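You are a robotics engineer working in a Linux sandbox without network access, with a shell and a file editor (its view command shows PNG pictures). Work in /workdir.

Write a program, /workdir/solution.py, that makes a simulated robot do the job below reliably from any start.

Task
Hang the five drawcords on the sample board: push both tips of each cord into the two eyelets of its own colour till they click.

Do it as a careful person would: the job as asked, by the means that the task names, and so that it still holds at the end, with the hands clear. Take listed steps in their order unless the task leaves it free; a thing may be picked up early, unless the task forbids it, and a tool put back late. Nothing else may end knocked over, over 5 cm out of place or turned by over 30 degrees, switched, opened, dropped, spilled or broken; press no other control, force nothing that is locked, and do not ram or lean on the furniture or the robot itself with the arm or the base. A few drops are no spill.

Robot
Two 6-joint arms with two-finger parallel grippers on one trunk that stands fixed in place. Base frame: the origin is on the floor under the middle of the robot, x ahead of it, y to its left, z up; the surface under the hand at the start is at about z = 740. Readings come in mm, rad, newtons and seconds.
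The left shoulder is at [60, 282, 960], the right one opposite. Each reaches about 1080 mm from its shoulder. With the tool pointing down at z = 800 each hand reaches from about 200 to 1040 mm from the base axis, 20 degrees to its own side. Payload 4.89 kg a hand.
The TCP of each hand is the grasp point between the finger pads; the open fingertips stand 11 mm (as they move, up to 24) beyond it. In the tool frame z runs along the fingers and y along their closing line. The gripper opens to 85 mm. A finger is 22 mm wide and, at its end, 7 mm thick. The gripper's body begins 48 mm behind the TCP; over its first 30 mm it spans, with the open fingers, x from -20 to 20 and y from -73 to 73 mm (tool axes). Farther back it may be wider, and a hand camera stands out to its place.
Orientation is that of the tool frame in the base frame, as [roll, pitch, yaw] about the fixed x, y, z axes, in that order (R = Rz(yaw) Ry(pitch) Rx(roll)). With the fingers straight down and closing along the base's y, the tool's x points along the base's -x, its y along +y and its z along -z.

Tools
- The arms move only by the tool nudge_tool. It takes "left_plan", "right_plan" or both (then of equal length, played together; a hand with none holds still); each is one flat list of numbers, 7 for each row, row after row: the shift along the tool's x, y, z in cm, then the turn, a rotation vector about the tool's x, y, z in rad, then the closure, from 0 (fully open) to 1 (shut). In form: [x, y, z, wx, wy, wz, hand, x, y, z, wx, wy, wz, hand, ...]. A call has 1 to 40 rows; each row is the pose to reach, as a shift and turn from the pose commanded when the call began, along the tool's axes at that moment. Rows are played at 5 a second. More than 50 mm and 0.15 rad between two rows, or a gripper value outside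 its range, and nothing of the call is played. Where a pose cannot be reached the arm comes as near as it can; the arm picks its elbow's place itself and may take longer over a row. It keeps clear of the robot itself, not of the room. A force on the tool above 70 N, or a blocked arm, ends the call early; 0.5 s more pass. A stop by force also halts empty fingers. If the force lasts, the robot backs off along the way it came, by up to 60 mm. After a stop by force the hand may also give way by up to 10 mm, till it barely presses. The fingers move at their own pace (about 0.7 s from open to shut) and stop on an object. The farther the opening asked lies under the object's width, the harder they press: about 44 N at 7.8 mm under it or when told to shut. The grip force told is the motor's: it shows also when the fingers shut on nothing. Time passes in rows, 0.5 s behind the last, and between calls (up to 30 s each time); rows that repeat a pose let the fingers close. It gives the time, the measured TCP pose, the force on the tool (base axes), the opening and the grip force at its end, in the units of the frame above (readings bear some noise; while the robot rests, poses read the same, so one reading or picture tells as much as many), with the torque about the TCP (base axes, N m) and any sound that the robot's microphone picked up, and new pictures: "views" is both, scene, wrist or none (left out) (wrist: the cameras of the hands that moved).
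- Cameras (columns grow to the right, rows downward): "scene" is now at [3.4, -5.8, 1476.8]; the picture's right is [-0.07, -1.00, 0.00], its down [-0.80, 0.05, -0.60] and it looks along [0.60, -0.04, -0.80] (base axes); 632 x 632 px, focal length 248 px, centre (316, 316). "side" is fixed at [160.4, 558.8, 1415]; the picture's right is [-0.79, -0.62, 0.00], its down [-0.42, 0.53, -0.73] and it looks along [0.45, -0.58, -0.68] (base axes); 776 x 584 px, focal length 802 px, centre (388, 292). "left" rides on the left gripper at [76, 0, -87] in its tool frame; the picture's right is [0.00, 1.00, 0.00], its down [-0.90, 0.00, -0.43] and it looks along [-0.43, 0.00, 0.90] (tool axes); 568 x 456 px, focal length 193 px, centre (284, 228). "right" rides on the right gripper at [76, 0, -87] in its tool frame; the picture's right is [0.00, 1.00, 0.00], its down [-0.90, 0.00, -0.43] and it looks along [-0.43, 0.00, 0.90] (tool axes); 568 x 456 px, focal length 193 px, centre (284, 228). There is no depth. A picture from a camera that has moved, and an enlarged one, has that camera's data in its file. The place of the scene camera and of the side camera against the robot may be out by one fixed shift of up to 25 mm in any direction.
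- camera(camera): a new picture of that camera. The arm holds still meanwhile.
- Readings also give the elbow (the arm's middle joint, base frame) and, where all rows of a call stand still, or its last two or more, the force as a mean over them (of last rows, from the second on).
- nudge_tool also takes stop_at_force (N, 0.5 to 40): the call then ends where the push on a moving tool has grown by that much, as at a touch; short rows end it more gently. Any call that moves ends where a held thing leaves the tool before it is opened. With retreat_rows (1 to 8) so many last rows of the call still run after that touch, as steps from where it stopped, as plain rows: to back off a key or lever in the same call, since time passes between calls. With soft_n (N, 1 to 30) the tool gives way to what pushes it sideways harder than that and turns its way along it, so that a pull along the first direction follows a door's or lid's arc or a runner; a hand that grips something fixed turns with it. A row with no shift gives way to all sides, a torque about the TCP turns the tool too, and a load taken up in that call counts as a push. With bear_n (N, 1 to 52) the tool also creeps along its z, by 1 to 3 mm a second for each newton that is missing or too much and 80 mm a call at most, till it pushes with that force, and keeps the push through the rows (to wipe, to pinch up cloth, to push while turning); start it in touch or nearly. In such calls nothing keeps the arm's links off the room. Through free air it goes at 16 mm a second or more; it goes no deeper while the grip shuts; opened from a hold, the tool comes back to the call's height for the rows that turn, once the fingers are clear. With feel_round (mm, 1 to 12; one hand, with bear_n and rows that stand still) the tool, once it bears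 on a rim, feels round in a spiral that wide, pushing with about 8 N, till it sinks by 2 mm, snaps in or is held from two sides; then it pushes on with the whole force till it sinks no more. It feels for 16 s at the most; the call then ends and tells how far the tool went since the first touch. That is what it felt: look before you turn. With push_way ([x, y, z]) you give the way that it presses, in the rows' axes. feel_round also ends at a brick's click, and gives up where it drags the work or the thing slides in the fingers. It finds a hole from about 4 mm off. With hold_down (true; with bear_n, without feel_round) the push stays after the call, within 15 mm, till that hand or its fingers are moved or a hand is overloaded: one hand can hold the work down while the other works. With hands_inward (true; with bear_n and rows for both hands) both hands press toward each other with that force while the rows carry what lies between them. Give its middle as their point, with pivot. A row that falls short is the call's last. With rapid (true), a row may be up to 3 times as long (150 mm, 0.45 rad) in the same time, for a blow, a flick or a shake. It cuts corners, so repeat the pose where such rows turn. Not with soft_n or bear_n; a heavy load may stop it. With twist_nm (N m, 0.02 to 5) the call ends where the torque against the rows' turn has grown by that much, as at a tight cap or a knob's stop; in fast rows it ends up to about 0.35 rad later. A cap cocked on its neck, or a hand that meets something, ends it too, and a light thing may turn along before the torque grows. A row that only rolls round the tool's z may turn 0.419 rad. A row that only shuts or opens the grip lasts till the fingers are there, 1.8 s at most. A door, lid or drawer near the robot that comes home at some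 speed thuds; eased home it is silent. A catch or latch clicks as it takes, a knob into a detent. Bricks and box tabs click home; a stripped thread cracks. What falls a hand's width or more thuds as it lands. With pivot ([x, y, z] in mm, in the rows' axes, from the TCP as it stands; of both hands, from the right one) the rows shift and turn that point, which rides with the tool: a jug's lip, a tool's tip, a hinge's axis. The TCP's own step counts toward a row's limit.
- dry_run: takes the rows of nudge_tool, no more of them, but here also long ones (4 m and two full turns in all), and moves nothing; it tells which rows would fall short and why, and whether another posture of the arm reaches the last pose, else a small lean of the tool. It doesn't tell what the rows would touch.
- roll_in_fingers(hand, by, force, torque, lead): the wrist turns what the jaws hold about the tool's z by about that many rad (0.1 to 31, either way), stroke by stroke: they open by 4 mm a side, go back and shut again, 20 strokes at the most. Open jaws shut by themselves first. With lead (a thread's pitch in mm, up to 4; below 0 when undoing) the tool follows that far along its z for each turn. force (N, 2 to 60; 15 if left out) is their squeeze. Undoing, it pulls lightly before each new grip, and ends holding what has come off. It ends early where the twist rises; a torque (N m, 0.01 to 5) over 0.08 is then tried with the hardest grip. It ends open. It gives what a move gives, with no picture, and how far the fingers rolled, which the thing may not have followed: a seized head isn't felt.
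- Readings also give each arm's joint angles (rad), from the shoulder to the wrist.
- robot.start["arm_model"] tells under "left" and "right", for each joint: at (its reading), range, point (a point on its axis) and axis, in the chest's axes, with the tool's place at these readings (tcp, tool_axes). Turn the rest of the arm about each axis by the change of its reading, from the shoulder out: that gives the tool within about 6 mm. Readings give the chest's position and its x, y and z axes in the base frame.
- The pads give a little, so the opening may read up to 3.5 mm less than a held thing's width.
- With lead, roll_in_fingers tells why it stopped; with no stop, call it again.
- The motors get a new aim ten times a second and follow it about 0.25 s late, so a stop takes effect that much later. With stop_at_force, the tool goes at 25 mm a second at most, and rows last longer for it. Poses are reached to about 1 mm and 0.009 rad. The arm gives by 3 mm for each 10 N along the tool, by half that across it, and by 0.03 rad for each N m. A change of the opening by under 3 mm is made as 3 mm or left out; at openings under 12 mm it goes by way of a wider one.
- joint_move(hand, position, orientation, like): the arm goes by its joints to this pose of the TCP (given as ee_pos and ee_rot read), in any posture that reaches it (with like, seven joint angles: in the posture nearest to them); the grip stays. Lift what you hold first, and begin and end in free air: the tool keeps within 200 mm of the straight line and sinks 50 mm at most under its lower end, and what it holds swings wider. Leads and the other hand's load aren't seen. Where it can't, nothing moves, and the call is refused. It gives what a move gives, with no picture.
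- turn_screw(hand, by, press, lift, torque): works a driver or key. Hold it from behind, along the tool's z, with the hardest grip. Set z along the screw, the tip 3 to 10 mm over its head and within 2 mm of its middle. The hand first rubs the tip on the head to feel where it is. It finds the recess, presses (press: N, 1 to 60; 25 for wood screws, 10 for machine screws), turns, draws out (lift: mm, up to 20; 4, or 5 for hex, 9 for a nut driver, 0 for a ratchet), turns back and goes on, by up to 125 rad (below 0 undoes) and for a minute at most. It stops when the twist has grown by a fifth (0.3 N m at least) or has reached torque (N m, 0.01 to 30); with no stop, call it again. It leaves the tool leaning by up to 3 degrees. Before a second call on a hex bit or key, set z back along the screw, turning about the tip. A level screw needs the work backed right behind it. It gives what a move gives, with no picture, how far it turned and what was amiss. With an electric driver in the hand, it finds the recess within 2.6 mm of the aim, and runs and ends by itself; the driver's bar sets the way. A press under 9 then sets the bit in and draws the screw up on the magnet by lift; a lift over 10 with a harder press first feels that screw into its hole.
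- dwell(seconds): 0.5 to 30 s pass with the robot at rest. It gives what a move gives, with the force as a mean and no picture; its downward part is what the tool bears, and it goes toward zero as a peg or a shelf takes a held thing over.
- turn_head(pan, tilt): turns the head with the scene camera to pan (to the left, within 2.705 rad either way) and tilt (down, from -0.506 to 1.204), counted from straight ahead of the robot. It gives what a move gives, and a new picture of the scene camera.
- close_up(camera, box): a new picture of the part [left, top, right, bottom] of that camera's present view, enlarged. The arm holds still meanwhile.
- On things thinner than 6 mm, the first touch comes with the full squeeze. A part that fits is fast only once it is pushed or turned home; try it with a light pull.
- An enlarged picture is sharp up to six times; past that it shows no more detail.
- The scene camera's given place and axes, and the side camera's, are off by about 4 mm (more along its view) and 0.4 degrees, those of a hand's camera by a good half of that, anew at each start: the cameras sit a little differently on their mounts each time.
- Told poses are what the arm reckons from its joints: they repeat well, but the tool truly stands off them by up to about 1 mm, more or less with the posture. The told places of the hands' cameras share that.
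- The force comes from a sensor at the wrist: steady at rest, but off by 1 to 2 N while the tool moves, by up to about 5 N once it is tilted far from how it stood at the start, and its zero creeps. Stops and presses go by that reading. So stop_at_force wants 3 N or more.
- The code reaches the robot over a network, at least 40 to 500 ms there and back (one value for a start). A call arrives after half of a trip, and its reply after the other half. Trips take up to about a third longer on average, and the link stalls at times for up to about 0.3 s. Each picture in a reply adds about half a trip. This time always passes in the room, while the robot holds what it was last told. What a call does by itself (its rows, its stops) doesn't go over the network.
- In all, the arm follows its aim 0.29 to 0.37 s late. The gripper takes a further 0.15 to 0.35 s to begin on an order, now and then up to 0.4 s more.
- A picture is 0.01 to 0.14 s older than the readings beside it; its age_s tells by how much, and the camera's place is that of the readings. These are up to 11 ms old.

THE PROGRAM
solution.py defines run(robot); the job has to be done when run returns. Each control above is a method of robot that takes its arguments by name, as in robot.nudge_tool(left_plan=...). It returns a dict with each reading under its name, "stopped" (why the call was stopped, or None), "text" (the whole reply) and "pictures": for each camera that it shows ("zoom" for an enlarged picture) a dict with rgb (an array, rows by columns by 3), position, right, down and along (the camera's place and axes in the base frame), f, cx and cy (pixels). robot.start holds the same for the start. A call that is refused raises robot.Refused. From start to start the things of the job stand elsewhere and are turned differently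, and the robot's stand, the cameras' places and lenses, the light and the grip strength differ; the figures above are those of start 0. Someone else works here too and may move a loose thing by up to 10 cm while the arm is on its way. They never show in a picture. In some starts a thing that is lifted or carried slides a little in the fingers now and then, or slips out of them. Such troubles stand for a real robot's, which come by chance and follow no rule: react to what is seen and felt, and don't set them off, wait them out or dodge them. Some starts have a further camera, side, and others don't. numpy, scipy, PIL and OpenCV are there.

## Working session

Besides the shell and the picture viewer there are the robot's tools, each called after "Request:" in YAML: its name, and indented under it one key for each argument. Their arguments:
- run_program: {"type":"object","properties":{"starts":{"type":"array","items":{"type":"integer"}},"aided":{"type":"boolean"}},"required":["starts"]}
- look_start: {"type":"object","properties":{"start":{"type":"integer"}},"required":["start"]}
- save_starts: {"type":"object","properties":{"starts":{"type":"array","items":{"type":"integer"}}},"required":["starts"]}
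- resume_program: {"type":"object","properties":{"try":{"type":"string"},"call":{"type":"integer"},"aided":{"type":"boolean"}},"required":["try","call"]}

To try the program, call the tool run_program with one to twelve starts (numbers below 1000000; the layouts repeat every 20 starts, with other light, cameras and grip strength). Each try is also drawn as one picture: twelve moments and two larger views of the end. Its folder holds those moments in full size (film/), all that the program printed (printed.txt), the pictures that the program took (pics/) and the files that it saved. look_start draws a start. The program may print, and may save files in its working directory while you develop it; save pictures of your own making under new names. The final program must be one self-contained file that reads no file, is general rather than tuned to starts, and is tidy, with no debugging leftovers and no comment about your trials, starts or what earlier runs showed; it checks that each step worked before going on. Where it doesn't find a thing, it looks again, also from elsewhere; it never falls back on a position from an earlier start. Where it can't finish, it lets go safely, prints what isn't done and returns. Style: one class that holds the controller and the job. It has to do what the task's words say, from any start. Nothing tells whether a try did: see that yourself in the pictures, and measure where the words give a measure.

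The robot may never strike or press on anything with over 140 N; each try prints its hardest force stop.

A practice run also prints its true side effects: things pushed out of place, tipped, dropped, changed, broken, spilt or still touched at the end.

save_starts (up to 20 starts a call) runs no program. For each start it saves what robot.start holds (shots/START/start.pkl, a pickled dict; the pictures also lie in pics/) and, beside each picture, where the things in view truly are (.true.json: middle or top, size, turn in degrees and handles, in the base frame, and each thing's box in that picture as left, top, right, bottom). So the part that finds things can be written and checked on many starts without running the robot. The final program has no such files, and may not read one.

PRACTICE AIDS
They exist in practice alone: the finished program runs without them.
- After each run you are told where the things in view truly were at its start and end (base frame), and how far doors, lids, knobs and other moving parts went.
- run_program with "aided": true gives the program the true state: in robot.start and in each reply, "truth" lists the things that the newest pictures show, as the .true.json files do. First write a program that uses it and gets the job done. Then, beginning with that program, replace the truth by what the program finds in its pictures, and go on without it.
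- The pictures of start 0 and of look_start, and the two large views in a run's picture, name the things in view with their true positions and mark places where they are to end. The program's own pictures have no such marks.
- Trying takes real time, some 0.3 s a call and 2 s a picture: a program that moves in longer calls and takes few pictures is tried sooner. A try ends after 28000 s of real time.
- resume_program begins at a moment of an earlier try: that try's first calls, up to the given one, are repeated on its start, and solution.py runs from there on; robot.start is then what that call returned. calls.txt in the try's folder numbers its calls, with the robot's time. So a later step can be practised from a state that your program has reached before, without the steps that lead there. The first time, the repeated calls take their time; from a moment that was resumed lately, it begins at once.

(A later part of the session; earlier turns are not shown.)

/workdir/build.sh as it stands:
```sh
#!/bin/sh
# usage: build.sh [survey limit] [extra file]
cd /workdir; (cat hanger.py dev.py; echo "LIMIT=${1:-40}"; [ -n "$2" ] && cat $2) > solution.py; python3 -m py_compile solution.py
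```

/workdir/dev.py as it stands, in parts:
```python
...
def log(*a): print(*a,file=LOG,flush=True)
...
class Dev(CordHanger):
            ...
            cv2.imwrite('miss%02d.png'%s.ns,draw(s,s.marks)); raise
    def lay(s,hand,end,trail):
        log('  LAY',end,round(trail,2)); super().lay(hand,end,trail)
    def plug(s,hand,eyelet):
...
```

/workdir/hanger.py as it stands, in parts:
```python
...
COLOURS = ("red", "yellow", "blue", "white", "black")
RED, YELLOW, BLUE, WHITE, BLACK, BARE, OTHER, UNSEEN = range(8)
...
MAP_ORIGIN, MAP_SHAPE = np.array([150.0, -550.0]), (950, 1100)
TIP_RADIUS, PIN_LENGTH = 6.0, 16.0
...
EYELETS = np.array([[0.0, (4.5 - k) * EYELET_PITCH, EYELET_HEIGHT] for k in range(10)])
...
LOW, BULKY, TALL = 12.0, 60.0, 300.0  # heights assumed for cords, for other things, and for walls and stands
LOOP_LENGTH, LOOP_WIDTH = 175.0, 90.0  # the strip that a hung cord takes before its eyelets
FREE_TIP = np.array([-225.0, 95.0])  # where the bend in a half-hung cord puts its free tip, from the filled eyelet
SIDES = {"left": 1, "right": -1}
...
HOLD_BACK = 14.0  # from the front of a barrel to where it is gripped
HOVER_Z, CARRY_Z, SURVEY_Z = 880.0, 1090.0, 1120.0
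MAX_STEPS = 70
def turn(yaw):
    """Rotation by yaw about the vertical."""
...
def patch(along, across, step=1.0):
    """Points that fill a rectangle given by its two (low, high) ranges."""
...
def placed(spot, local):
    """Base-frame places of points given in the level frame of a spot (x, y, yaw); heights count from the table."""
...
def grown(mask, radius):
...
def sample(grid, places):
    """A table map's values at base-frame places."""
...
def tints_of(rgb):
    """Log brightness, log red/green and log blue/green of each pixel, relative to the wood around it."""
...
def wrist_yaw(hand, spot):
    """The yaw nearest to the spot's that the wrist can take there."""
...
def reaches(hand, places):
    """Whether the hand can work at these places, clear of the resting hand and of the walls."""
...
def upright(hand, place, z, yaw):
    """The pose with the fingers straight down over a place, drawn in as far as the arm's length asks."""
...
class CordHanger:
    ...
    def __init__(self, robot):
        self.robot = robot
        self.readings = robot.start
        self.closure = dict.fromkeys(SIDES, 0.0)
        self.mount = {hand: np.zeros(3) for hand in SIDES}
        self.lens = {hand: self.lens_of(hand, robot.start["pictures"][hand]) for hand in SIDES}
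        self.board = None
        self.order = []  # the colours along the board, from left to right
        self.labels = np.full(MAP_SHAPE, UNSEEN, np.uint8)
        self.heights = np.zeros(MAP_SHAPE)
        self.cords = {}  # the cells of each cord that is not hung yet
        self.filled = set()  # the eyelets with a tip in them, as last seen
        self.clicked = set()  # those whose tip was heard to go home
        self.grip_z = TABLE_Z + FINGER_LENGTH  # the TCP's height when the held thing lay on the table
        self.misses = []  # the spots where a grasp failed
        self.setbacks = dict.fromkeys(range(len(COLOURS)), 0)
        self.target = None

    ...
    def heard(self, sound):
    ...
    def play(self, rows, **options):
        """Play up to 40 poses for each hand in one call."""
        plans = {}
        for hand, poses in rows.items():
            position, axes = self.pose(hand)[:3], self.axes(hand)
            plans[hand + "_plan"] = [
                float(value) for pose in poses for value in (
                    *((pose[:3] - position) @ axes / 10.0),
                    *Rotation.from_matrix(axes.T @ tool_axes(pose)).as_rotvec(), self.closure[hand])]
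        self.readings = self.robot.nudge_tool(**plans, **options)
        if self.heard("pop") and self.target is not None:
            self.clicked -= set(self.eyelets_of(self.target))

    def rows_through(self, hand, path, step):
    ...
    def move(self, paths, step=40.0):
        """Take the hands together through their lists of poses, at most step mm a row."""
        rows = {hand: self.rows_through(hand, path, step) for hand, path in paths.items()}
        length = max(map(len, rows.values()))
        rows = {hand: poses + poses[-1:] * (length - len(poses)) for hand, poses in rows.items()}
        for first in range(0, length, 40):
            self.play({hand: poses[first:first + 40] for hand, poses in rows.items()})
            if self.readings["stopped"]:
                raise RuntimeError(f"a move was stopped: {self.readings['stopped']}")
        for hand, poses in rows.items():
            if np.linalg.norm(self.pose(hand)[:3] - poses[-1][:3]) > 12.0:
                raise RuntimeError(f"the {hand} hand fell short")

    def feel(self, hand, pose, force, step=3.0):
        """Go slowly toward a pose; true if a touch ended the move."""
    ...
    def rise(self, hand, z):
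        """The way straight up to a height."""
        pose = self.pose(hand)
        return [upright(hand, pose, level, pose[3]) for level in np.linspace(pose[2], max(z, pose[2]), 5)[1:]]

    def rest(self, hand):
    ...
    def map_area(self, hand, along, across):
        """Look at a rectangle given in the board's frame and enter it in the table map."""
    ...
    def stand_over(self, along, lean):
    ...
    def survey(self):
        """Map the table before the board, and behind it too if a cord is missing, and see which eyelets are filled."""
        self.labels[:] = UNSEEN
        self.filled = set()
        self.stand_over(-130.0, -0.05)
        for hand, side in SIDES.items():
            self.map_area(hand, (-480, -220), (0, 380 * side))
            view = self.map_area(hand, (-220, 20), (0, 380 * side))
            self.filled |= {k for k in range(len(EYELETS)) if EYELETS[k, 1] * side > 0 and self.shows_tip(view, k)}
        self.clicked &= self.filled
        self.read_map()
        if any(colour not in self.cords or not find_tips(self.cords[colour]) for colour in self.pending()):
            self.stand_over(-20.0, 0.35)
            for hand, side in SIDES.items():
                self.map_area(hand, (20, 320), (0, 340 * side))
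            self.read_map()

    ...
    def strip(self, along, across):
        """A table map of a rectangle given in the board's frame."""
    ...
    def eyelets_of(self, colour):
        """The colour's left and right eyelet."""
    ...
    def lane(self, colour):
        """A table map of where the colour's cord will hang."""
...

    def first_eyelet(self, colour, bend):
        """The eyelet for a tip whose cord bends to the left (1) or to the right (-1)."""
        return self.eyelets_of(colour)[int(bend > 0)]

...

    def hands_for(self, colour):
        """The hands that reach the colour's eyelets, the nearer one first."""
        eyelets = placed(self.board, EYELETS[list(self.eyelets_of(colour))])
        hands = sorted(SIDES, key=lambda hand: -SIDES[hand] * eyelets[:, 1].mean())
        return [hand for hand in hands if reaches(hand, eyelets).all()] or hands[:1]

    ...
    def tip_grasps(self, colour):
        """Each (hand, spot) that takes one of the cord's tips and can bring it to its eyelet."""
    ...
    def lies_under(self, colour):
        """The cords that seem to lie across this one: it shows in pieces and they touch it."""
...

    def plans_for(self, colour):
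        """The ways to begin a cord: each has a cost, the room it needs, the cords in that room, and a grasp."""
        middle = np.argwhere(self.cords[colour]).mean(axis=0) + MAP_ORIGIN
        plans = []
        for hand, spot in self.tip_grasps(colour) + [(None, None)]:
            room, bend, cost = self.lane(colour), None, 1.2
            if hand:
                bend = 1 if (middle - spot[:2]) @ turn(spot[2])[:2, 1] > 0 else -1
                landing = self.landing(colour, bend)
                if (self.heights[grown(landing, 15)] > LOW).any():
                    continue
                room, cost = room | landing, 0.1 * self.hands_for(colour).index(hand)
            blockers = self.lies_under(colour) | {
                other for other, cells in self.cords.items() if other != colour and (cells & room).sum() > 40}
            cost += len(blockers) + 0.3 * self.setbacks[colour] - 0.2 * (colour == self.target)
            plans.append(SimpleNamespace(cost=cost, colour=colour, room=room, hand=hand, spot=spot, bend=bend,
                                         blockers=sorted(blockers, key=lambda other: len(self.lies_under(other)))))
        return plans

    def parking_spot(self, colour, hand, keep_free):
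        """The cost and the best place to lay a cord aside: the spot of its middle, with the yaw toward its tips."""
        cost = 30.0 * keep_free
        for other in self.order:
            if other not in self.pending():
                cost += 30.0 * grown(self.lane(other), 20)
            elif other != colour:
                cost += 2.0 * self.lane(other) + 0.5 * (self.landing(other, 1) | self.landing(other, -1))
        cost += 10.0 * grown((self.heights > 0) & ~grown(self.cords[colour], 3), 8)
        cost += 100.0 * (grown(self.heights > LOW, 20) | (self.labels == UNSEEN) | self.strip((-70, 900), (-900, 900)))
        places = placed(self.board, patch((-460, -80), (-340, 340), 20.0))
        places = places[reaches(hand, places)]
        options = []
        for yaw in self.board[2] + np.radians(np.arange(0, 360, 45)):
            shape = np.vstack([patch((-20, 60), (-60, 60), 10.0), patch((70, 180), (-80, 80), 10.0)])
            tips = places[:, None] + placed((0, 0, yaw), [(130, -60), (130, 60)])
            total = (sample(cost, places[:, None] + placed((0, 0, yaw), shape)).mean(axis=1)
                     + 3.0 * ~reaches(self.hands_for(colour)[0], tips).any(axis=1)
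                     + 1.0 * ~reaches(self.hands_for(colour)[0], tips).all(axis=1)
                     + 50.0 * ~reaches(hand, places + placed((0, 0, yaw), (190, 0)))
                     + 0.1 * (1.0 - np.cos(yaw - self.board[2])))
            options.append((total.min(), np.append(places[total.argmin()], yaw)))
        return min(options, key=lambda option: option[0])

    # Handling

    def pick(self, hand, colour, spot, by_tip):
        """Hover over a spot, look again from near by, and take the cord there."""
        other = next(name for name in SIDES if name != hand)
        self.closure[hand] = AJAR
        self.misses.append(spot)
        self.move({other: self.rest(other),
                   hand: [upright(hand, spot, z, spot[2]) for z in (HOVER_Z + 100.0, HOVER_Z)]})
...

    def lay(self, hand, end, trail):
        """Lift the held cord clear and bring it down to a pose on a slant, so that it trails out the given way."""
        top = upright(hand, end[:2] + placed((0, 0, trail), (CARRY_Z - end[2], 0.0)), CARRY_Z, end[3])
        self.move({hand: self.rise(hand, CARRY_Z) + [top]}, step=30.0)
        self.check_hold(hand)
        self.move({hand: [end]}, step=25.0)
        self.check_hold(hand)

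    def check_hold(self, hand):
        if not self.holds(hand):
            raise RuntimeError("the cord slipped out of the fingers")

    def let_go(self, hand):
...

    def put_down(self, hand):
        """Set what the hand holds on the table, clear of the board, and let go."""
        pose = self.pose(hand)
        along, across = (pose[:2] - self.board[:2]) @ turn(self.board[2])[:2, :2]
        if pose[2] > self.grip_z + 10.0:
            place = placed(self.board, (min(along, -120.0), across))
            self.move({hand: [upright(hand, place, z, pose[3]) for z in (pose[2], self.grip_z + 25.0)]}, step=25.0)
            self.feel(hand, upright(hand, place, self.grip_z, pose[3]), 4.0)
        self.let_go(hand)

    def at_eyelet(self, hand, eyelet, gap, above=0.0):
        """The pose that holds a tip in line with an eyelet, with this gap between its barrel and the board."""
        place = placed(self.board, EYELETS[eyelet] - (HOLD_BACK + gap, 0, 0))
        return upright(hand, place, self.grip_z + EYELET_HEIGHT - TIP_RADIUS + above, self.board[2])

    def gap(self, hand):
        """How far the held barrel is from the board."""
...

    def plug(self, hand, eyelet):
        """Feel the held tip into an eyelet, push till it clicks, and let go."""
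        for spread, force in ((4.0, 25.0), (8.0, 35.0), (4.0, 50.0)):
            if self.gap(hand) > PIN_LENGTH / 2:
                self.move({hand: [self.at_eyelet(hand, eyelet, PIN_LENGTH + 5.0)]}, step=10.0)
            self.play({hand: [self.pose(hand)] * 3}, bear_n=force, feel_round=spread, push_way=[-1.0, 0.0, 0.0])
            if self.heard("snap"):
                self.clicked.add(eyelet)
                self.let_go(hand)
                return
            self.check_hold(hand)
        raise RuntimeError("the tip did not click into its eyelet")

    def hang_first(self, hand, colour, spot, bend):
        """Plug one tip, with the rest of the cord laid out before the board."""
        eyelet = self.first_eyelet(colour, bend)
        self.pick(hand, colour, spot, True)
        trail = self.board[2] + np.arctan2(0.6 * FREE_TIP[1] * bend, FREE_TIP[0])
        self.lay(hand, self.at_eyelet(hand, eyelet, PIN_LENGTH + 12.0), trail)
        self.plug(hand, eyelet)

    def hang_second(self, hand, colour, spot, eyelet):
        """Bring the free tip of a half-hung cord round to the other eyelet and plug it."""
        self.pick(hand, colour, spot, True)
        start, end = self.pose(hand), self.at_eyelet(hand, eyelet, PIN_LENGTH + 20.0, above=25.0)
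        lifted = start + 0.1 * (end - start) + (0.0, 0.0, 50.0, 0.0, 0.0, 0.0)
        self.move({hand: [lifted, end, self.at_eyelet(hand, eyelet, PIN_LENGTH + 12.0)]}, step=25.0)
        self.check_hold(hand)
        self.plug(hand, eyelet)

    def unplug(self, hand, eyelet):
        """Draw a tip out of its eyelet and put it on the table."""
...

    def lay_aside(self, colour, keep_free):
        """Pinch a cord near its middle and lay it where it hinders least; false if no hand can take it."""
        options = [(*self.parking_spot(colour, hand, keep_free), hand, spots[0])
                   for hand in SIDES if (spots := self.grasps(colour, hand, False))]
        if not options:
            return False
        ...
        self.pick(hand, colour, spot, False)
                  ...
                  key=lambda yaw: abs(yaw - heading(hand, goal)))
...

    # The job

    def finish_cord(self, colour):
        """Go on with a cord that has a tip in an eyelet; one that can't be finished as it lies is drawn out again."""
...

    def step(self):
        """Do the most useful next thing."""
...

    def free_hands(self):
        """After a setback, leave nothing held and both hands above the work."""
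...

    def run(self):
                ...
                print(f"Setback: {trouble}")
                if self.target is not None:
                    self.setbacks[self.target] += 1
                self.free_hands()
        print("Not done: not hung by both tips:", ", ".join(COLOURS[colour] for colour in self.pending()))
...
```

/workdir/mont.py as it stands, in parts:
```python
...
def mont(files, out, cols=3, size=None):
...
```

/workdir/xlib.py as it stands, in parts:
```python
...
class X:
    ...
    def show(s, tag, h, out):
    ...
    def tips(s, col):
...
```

View /workdir/view/a.png

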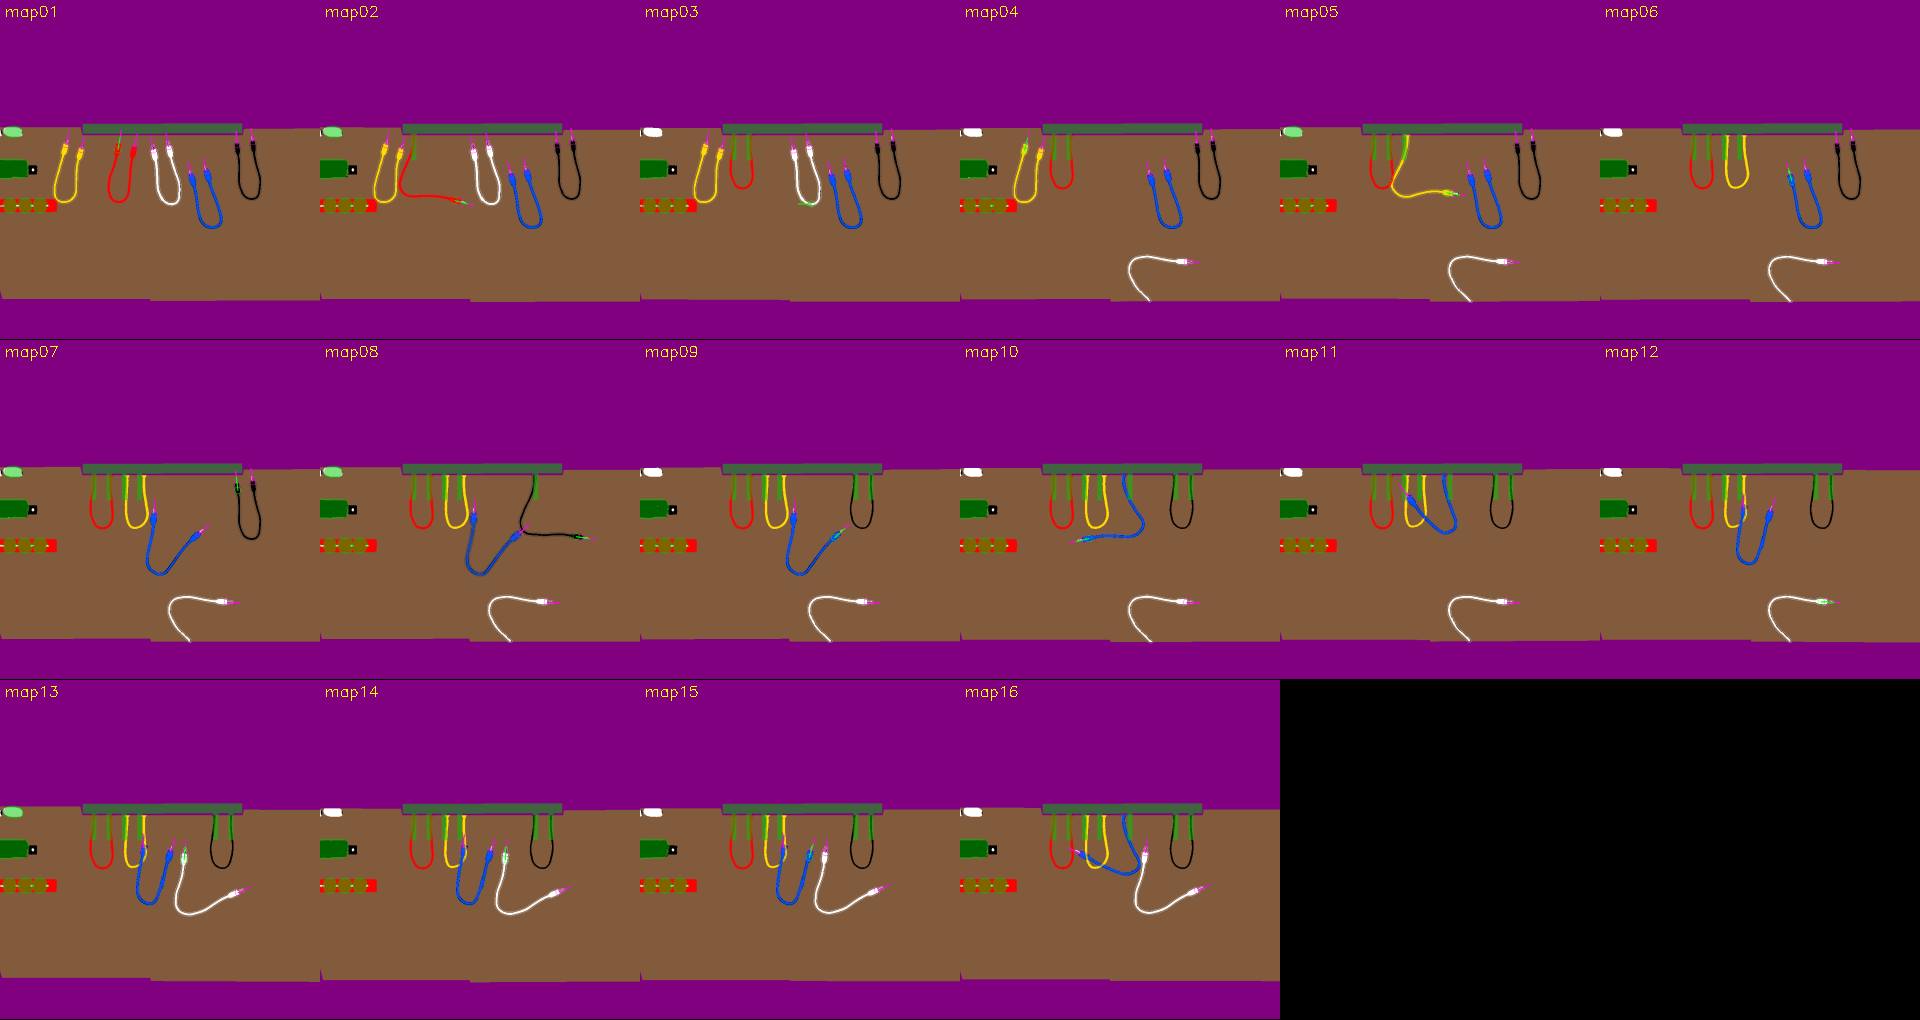

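```bash
cd /workdir && cat > ed.py <<'E'
class Ed:
    def __init__(s,f='hanger.py'): s.f=f; s.s=open(f).read()
    def rep(s,a,b):
        assert s.s.count(a)==1,(s.s.count(a),a)
        s.s=s.s.replace(a,b)
    def between(s,a,b,new):
        assert s.s.count(a)==1,(s.s.count(a),a)
        i=s.s.index(a); j=s.s.index(b,i); s.s=s.s[:i]+new+s.s[j:]
    def save(s): open(s.f,'w').write(s.s)
E
python3 - <<'E'
from ed import Ed
e=Ed()
e.between('LOOP_LENGTH, LOOP_WIDTH','\nSIDES','''LOOP_LENGTH, LOOP_WIDTH = 165.0, 90.0  # the strip that a hung cord takes before its eyelets
FREE_TIP = np.array([-165.0, -115.0])  # where the bend in a half-hung cord puts its free tip, from the left eyelet
''')
e.rep('''        self.misses = []''','''        self.refuge = None  # the spot where a held tip is to be put back if its step fails
        self.misses = []''')
e.rep('''        self.setbacks = dict.fromkeys(range(len(COLOURS)), 0)
''','')
e.rep('''                if self.target is not None:
                    self.setbacks[self.target] += 1
''','')
e.between('        self.stand_over(-130.0, -0.05)','            view = self.map_area','''        self.stand_over(-140.0, -0.25)
        for hand, side in SIDES.items():
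            self.map_area(hand, (-510, -230), (0, 380 * side))
        self.stand_over(-140.0, 0.1)
        for hand, side in SIDES.items():
''')
e.rep('(-220, 20), (0, 380','(-230, 50), (0, 380')
e.rep('''        pose = self.pose(hand)
        return [upright(hand, pose, level, pose[3]) for level in np.linspace(pose[2], max(z, pose[2]), 5)[1:]]''','''        pose = self.pose(hand)
        levels = np.linspace(pose[2], z, max(int(np.ceil((z - pose[2] - 3.0) / 80.0)), 0) + 1)[1:]
        return [upright(hand, pose, level, pose[3]) for level in levels]''')
e.rep('''        rows = {hand: self.rows_through(hand, path, step) for hand, path in paths.items()}
        length = max(map(len, rows.values()))
''','''        rows = {hand: self.rows_through(hand, path, step) for hand, path in paths.items() if path}
        length = max(map(len, rows.values()), default=0)
''')
e.between('    def first_eyelet','    def hands_for','''    def room(self, colour):
        """A table map of what hanging the colour takes: its lane, and the place where its free tip comes down."""
        along, across = EYELETS[self.eyelets_of(colour)[0], :2] + FREE_TIP
        return self.lane(colour) | self.strip((along - 50, along + 50), (across - 45, across + 50))

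''')
e.between('    def plans_for','    def parking_spot','''    def in_the_way(self, colour):
        """The loose cords that lie in a colour's room or across its cord, the uppermost first."""
        room = self.room(colour)
        others = {other for other, cells in self.cords.items() if other != colour and (cells & room).sum() > 40}
        return sorted(others | self.lies_under(colour), key=lambda other: len(self.lies_under(other)))

    def bends_right(self, colour, spot):
        """Whether the cord lies to the right of this tip, as it does for the tip that belongs on the left."""
        middle = np.argwhere(self.cords[colour]).mean(axis=0) + MAP_ORIGIN
        return (middle - spot[:2]) @ turn(spot[2])[:2, 1] < 0.0

''')
e.between('    def parking_spot','    # Handling','''    def parking_spot(self, colour, hand):
        """The cost and the best place to lay a cord aside: the spot of its middle, with the yaw toward its tips."""
        pending = self.pending()
        cost = 6.0 * grown((self.heights > 0) & ~grown(self.cords[colour], 3), 10)
        cost += 100.0 * (grown((self.heights > LOW) | (self.labels == UNSEEN), 25) | self.strip((-70, 900), (-900, 900)))
        for other in self.order:
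            if other not in pending:
                cost += 30.0 * grown(self.lane(other), 15)
            elif pending.index(other) < pending.index(colour):
                cost += (40.0 if other == self.target else 3.0) * grown(self.room(other), 10)
        places = placed(self.board, patch((-460, -80), (-340, 340), 15.0))
        places = places[reaches(hand, places)]
        shape = np.vstack([patch((-10, 50), (-60, 60), 10.0), patch((60, 150), (-100, 100), 10.0)])
        options = []
        for yaw in self.board[2] + np.radians(np.arange(0, 360, 30)):
            left_tips = places + placed((0, 0, yaw), (110, 70))
            total = (sample(cost, places[:, None] + placed((0, 0, yaw), shape)).mean(axis=1)
                     + 0.3 * sample(cost, places[:, None] + placed((0, 0, yaw), shape + (DRAG, 0))).mean(axis=1)
                     + 5.0 * ~np.any([reaches(owner, left_tips) for owner in self.hands_for(colour)], axis=0)
                     + 50.0 * ~reaches(hand, places + placed((0, 0, yaw), (150 + DRAG, 0)))
                     + 0.1 * (1.0 - np.cos(yaw - self.board[2])))
            options.append((total.min(), np.append(places[total.argmin()], yaw)))
        return min(options, key=lambda option: option[0])

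''')
e.rep("HOVER_Z, CARRY_Z","DRAG = 50.0  # how far a cord is drawn along the table to settle it\nHOVER_Z, CARRY_Z")
e.between('    def lay(self','    def check_hold','''    def lay(self, hand, end, trail, height):
        """Lift the held cord clear and bring it down to a pose on a slant, so that it trails out the given way."""
        top = upright(hand, end[:2] + placed((0, 0, trail), (height - end[2], 0.0)), height, end[3])
        self.move({hand: self.rise(hand, CARRY_Z) + [upright(hand, top, CARRY_Z, top[3]), top]}, step=30.0)
        self.check_hold(hand)
        self.move({hand: [end]}, step=25.0)
        self.check_hold(hand)

''')
e.between('    def put_down','    def at_eyelet','''    def put_down(self, hand):
        """Set what the hand holds on the table, clear of the board and the hung cords, and let go."""
        pose, spot = self.pose(hand), self.refuge
        if spot is None:
            along, across = (pose[:2] - self.board[:2]) @ turn(self.board[2])[:2, :2]
            spot = np.append(placed(self.board, (min(along, -LOOP_LENGTH - 20.0), across)), pose[3])
        if pose[2] > self.grip_z + 10.0:
            high = max(pose[2], self.grip_z + 70.0)
            back = placed(self.board, (-max(PIN_LENGTH + 10.0 - self.gap(hand), 0.0), 0.0)) - self.board[:2]
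            self.move({hand: [upright(hand, pose[:2] + back, z, pose[3]) for z in (pose[2], high)]
                       + [upright(hand, spot, z, spot[2]) for z in (high, self.grip_z + 25.0)]}, step=20.0)
            self.feel(hand, upright(hand, spot, self.grip_z, spot[2]), 4.0)
        self.let_go(hand)

''')
e.between('    def plug(','    def hang_second','''    def plug(self, hand, eyelet):
        """Push the held tip straight into an eyelet till it clicks, feeling for the hole if it misses, and let go."""
        self.snapped = False
        for spread in (0.0, 4.0, 9.0):
            self.move({hand: [self.at_eyelet(hand, eyelet, PIN_LENGTH + 5.0)]}, step=8.0)
            aim = self.at_eyelet(hand, eyelet, 0.0)
            if spread:
                self.play({hand: [self.pose(hand)] * 3}, bear_n=8.0, feel_round=spread, push_way=[-1.0, 0.0, 0.0])
                aim[:3] = self.pose(hand)[:3] + turn(aim[3])[:, 0] * self.gap(hand)
            aim[:3] += turn(aim[3])[:, 0] * 16.0
            for force in (22.0, 40.0):
                if not self.snapped:
                    self.feel(hand, aim, force)
                if self.gap(hand) > PIN_LENGTH / 2:
                    break
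            if self.snapped:
                self.clicked.add(eyelet)
                self.let_go(hand)
                return
            self.check_hold(hand)
        raise RuntimeError("the tip did not click into its eyelet")

    def hang_first(self, hand, colour, spot):
        """Plug one tip, with the rest of the cord laid out before the board."""
        side = 1 if self.bends_right(colour, spot) else -1
        eyelet = self.eyelets_of(colour)[0 if side > 0 else 1]
        self.pick(hand, colour, spot, True)
        self.lay(hand, self.at_eyelet(hand, eyelet, PIN_LENGTH + 12.0), self.board[2] + np.pi + 0.2 * side, CARRY_Z)
        self.plug(hand, eyelet)

''')
e.rep('''        if self.heard("pop")''','''        self.snapped |= self.heard("snap")
        if self.heard("pop")''')
e.rep('''        self.board = None
''','''        self.snapped = False
        self.board = None
''')
e.rep('''        self.pick(hand, colour, spot, True)
        start, end''','''        self.pick(hand, colour, spot, True)
        self.refuge = spot
        start, end''')
e.between('    def lay_aside','    # The job','''    def lay_aside(self, colour):
        """Pinch a cord near its middle and lay it where it hinders least; false if no hand can take it."""
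        options = [(*self.parking_spot(colour, hand), hand, spots[0])
                   for hand in SIDES if (spots := self.grasps(colour, hand, False))]
        if not options:
            return False
        _, goal, hand, spot = min(options, key=lambda option: option[0] - 0.002 * SIDES[option[2]] * option[3][1])
        self.pick(hand, colour, spot, False)
        pinch = self.pose(hand)[[0, 1, 3]]
        yaw = wrist_yaw(hand, goal + (0, 0, np.pi / 2 if self.bends_right(colour, pinch) else -np.pi / 2))
        level = self.grip_z + 15.0
        self.lay(hand, upright(hand, placed(goal, (DRAG, 0.0)), level, yaw), goal[2], level + 190.0)
        self.move({hand: [upright(hand, goal, level, yaw)]}, step=20.0)
        self.feel(hand, upright(hand, goal, self.grip_z + 1.0, yaw), 4.0)
        self.let_go(hand)
        return True

''')
e.between('    def step(self)','    def free_hands','''    def begin_cord(self, colour):
        """Make room for a cord, or make its left tip easy to take, or else plug that tip; false if nothing can be done."""
        if any(self.lay_aside(other) for other in self.in_the_way(colour)):
            return True
        grasps = sorted(self.tip_grasps(colour), key=lambda grasp: not self.bends_right(colour, grasp[1]))
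        if not (grasps and self.bends_right(colour, grasps[0][1])) and self.lay_aside(colour):
            return True
        if grasps:
            self.hang_first(grasps[0][0], colour, grasps[0][1])
        return bool(grasps)

    def step(self):
        """Do the next thing. Cords are hung from left to right, so that free tips land clear of those that hang."""
        self.refuge = None
        for self.target in self.pending():
            if self.filled & set(self.eyelets_of(self.target)):
                self.finish_cord(self.target)
                return
        for self.target in self.pending():
            if self.target in self.cords and self.begin_cord(self.target):
                return
        self.misses.clear()
        raise RuntimeError("no cord that is left can be taken")

''')
e.save()
d=Ed('dev.py')
d.rep("def lay(s,hand,end,trail):","def lay(s,hand,end,trail,*a):"); d.rep("super().lay(hand,end,trail)","super().lay(hand,end,trail,*a)")
d.save()
E
cat > show.sh <<'E'
#!/bin/sh
# usage: show.sh run_dir [cols]
cd /workdir; grep -E -v '^    [0-9]' $1/log.txt | grep -v '^  LAY' | sed -E "s/ cpu [0-9.]+//; s/filled \[[^]]*\] //; s/ \{.*//" | cut -c1-150
python3 mont.py view/a.png ${2:-7}x274x290 $1/map*.png
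E
chmod +x show.sh; ./build.sh 20
```

```text
(no output)
```

Request:
run_program:
  starts: [0]
  aided: true

```text
start 0: the program ran to its end; ended at 450 s after 284 calls; force stops 0; side effects: none; picture: runs/013_start0/film.png
truly, at the start (base frame, mm): red drawcord middle [566.0, 104.0, 743.0]; red cord tip middle [655.0, 109.0, 746.0], turned -101.0 degrees; red cord tip middle [647.0, 68.0, 746.0], turned -101.0 degrees; yellow drawcord middle [564.0, 246.0, 743.0]; yellow cord tip middle [654.0, 247.0, 746.0], turned -106.0 degrees; yellow cord tip middle [643.0, 207.0, 746.0], turned -106.0 degrees; blue drawcord middle [496.0, -127.0, 743.0]; blue cord tip middle [574.0, -85.0, 746.0], turned -75.0 degrees; blue cord tip middle [585.0, -125.0, 746.0], turned -75.0 degrees; white drawcord middle [560.0, -23.0, 743.0]; white cord tip middle [640.0, 15.0, 746.0], turned -78.0 degrees; white cord tip middle [649.0, -26.0, 746.0], turned -78.0 degrees; black drawcord middle [573.0, -237.0, 743.0]; black cord tip middle [656.0, -204.0, 746.0], turned -82.0 degrees; black cord tip middle [662.0, -245.0, 746.0], turned -82.0 degrees; large lock housing middle [685.0, 374.0, 766.0], turned -90.0 degrees
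truly, at the end (base frame, mm): red drawcord middle [599.0, 153.0, 780.0]; red cord tip middle [684.0, 172.0, 792.0], turned -90.0 degrees; red cord tip middle [684.0, 132.0, 792.0], turned -90.0 degrees; yellow drawcord middle [599.0, 68.0, 779.0]; yellow cord tip middle [684.0, 92.0, 792.0], turned -90.0 degrees; yellow cord tip middle [684.0, 52.0, 792.0], turned -90.0 degrees; blue drawcord middle [598.0, -7.0, 780.0]; blue cord tip middle [684.0, 12.0, 792.0], turned -90.0 degrees; blue cord tip middle [684.0, -28.0, 792.0], turned -90.0 degrees; white drawcord middle [599.0, -85.0, 779.0]; white cord tip middle [684.0, -68.0, 792.0], turned -90.0 degrees; white cord tip middle [684.0, -108.0, 792.0], turned -90.0 degrees; black drawcord middle [573.0, -237.0, 743.0]; black cord tip middle [656.0, -204.0, 746.0], turned -82.0 degrees; black cord tip middle [662.0, -245.0, 746.0], turned -82.0 degrees; large lock spring middle [500.0, 290.0, 763.0], turned -90.0 degrees
Setback: no cord that is left can be taken
Setback: no cord that is left can be taken
Setback: no cord that is left can be taken
Setback: no cord that is left can be taken
Setback: no cord that is left can be taken
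Setback: no cord that is left can be taken
Setback: no cord that is left can be taken
Setback: no cord that is left can be taken
Setback: no cord that is left can be taken
Setback: no cord that is left can be taken
Setback: no cord that is left can be taken
limit
surveys 21 clock 449.5
```

```bash
cd /workdir && ./show.sh runs/013_start0 5 | head -42; grep -E "feel_round|force': (22|40)" runs/013_start0/log.txt | cut -c1-220; python3 mont.py view/a.png 4x480x510 runs/013_start0/map0[1234569].png runs/013_start0/map10.png
```

```text
BOARD [689.63  -7.42   0.  ] [0, 1, 2, 3, 4]
SURVEY 1 call 16 t 17.9 clicked []
  PICK left red [645.97 110.48  -0.16] tip target red
  PLUG left 0 True t 7.3 seat [ 0.13 -0.46 -0.6   0.    0.01  0.  ]
SURVEY 2 call 37 t 57.9 clicked [0]
  FREE red 0 [ -81. -119.] -60
  PICK left red [600.02  67.39  -1.05] tip target red
  PLUG left 1 True t 7.2 seat [-2.32 -0.36 -0.4  -0.    0.01  0.  ]
SURVEY 3 call 57 t 91.0 clicked [0, 1]
  PICK right white [505.   -37.    -1.22] pinch target yellow
SURVEY 4 call 75 t 127.6 clicked [0, 1]
  PICK left yellow [645.22 250.13  -0.24] tip target yellow
  PLUG left 2 True t 7.3 seat [-0.68  0.04 -0.3  -0.01  0.01 -0.  ]
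SURVEY 5 call 93 t 164.3 clicked [0, 1, 2]
  FREE yellow 2 [-165. -125.] -101
  PICK left yellow [528.02 -16.43  -1.77] tip target yellow
  PLUG left 3 True t 7.1 seat [-2.84 -0.26 -0.9   0.    0.01  0.  ]
SURVEY 6 call 113 t 199.5 clicked [0, 1, 2, 3]
  PICK right blue [565.47 -85.56   0.29] tip target blue
  PLUG right 4 True t 7.4 seat [-1.5   0.04 -0.1  -0.   -0.   -0.  ]
SURVEY 7 call 131 t 234.6 clicked [0, 1, 2, 3, 4]
  FREE blue 4 [ -95. -126.] -66
  PICK right blue [588.41 -98.87  -1.15] tip target blue
  PLUG right 5 True t 7.4 seat [ 0.64  0.34 -0.1   0.    0.01 -0.01]
SURVEY 8 call 151 t 268.9 clicked [0, 1, 2, 3, 4, 5]
  PICK right white [350.77  40.55   0.29] tip target white
  PLUG right 6 True t 9.9 seat [ 1.89  0.24 -1.2  -0.    0.02  0.  ]
SURVEY 9 call 173 t 310.5 clicked [0, 1, 2, 3, 4, 5, 6]
  FREE white 6 [-220. -123.] -116
  PICK right white [ 476.58 -176.1    -2.03] tip target white
  PLUG right 7 True t 7.4 seat [ 0.23 -0.06 -0.3   0.    0.01 -0.01]
SURVEY 10 call 190 t 343.7 clicked [0, 1, 2, 3, 4, 5, 6, 7]
  SETBACK no cord that is left can be taken
SURVEY 11 call 198 t 352.5 clicked [0, 1, 2, 3, 4, 5, 6, 7]
  SETBACK no cord that is left can be taken
SURVEY 12 call 209 t 364.5 clicked [0, 1, 2, 3, 4, 5, 6, 7]
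  SETBACK no cord that is left can be taken
SURVEY 13 call 217 t 373.6 clicked [0, 1, 2, 3, 4, 5, 6, 7]
  SETBACK no cord that is left can be taken
SURVEY 14 call 225 t 382.4 clicked [0, 1, 2, 3, 4, 5, 6, 7]
  SETBACK no cord that is left can be taken
SURVEY 15 call 236 t 394.3 clicked [0, 1, 2, 3, 4, 5, 6, 7]
    26 46.1 l 13 [675.5  172.1  810.4    0.     0.01   0.  ] err [-15.87  -0.48  -0.6 ] F [-1.7, -0.1, -0.1] w 11.9 {'stop_at_force': 22.0}  12 (left hand): the force on the tool changed by as muc ['heard: snap']
    46 79.6 l 13 [673.1  132.2  810.6    0.     0.01   0.  ] err [-18.32  -0.38  -0.4 ] F [-0.7, -0.5, -1.6] w 11.9 {'stop_at_force': 22.0}  11 (left hand): the force on the tool changed by as muc ['heard: snap']
    85 155.5 l 13 [674.8   92.6  810.9   -0.     0.01  -0.  ] err [-16.68   0.02  -0.3 ] F [-0.1, 0.0, -0.9] w 11.9 {'stop_at_force': 22.0}  12 (left hand): the force on the tool changed by as muc ['heard: snap']
    102 187.6 l 13 [672.7   52.3  810.     0.     0.01   0.  ] err [-18.84  -0.28  -0.9 ] F [0.5, 0.1, -1.7] w 11.9 {'stop_at_force': 22.0}  11 (left hand): the force on the tool changed by as muc ['heard: snap']
    123 225.6 r 13 [674.1  12.6 811.2   0.   -0.   -0. ] err [-17.5    0.02  -0.1 ] F [7.1, 1.3, -2.3] w 11.9 {'stop_at_force': 22.0}  10 (right hand): the force on the tool changed by as mu ['heard: snap']
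    140 256.9 r 13 [676.3  -27.1  811.1    0.     0.01  -0.01] err [-15.36   0.32  -0.1 ] F [-4.0, -0.5, 0.4] w 11.5 {'stop_at_force': 22.0}  12 (right hand): the force on the tool changed by as mu ['heard: snap']
    161 296.0 r 13 [671.4  -67.6  811.    -0.     0.01   0.  ] err [-20.31  -0.18  -0.2 ] F [1.9, -0.1, -2.0] w 11.9 {'stop_at_force': 22.0}  10 (right hand): the force on the tool changed by as mu 
    162 298.5 r 7 [677.6  -67.2  810.     0.     0.02   0.  ] err [-14.11   0.22  -1.2 ] F [-1.3, -1.1, 0.7] w 11.9 {'stop_at_force': 40.0}  7 (right hand): the force on the tool changed by as muc ['heard: snap']
    182 335.0 r 13 [ 676.   -107.5   810.8     0.01    0.01   -0.01] err [-15.77  -0.08  -0.3 ] F [-1.3, 0.5, -0.1] w 11.9 {'stop_at_force': 22.0}  12 (right hand): the force on the tool changed by as mu ['heard: snap']
```

View /workdir/view/a.png

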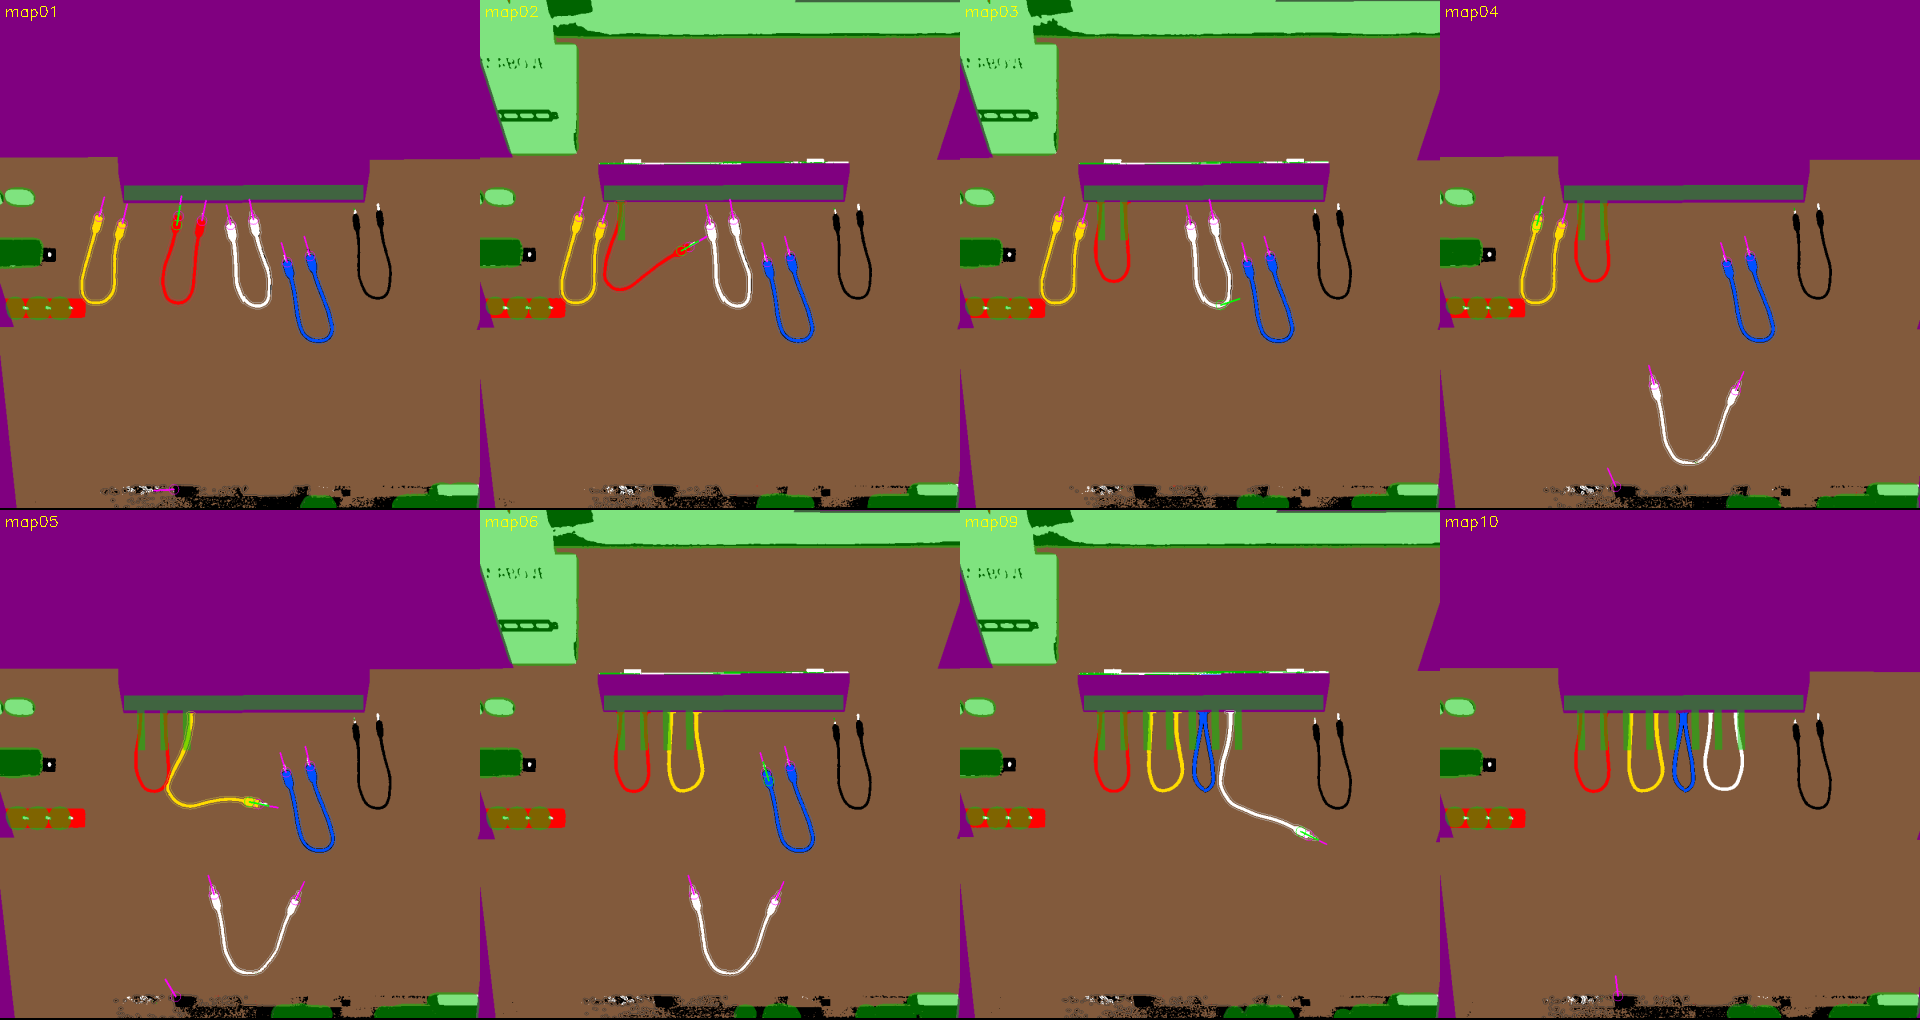

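```bash
cd /workdir && cat > off.py <<'E'
import pickle,glob,importlib,numpy as np,cv2
from types import SimpleNamespace
import hanger as H
from mont import mont
np.set_printoptions(precision=2,suppress=True,linewidth=200)
PAL=np.array([[0,0,255],[0,220,255],[255,80,0],[255,255,255],[0,0,0],[60,90,130],[0,200,0],[128,0,128]],'u1')
def load(f):
    D=pickle.load(open(f,'rb')); vs=[]
    for d in D['views']:
        v=SimpleNamespace(**d); v.tints=H.tints_of(v.rgb); v.tints[max(int(v.centre[1]+H.CLEAR_OF_FINGERS*v.f),0):]=np.nan; vs.append(v)
    D['views']=vs; D['labels']=cv2.imdecode(D['labels'],0); return D
E
cat > t1.py <<'E'
from off import *
D=load('runs/013_start0/survey09.pkl'); ims=[]
for v in D['views'][:6]: ims.append(v.rgb[:,:,::-1].copy())
mont(ims,'view/a.png',3)
v=D['views'][0]
print(v.rgb[0:200:10,400]); print(v.tints[0:200:10,400])
E
python3 t1.py
```

```text
[[ 23  15  15]
 [ 25  18  16]
 [ 24  21  15]
 [ 24  19  17]
 [ 25  20  14]
 [ 96  78  67]
 [ 94  73  64]
 [ 97  80  68]
 [ 90  69  53]
 [ 98  74  53]
 [ 97  71  56]
 [ 95  69  53]
 [ 95  70  52]
 [109  83  62]
 [116  87  66]
 [115  85  65]
 [109  82  60]
 [105  78  62]
 [106  79  60]
 [117  84  64]]
[[-1.26 -0.05  0.21]
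 [-1.17 -0.08  0.19]
 [-1.03 -0.08 -0.02]
 [-1.07 -0.06  0.03]
 [-1.09 -0.03 -0.02]
 [ 0.12 -0.04  0.06]
 [ 0.08 -0.03  0.11]
 [ 0.1  -0.06  0.1 ]
 [-0.03 -0.01 -0.01]
 [ 0.02  0.   -0.04]
 [-0.02  0.01  0.03]
 [-0.07  0.01 -0.  ]
 [-0.05 -0.   -0.01]
 [ 0.06 -0.02 -0.  ]
 [ 0.1  -0.02 -0.  ]
 [ 0.06  0.    0.  ]
 [ 0.01 -0.01 -0.03]
 [-0.07  0.    0.03]
 [-0.06 -0.   -0.  ]
 [-0.01  0.02 -0.  ]]
```

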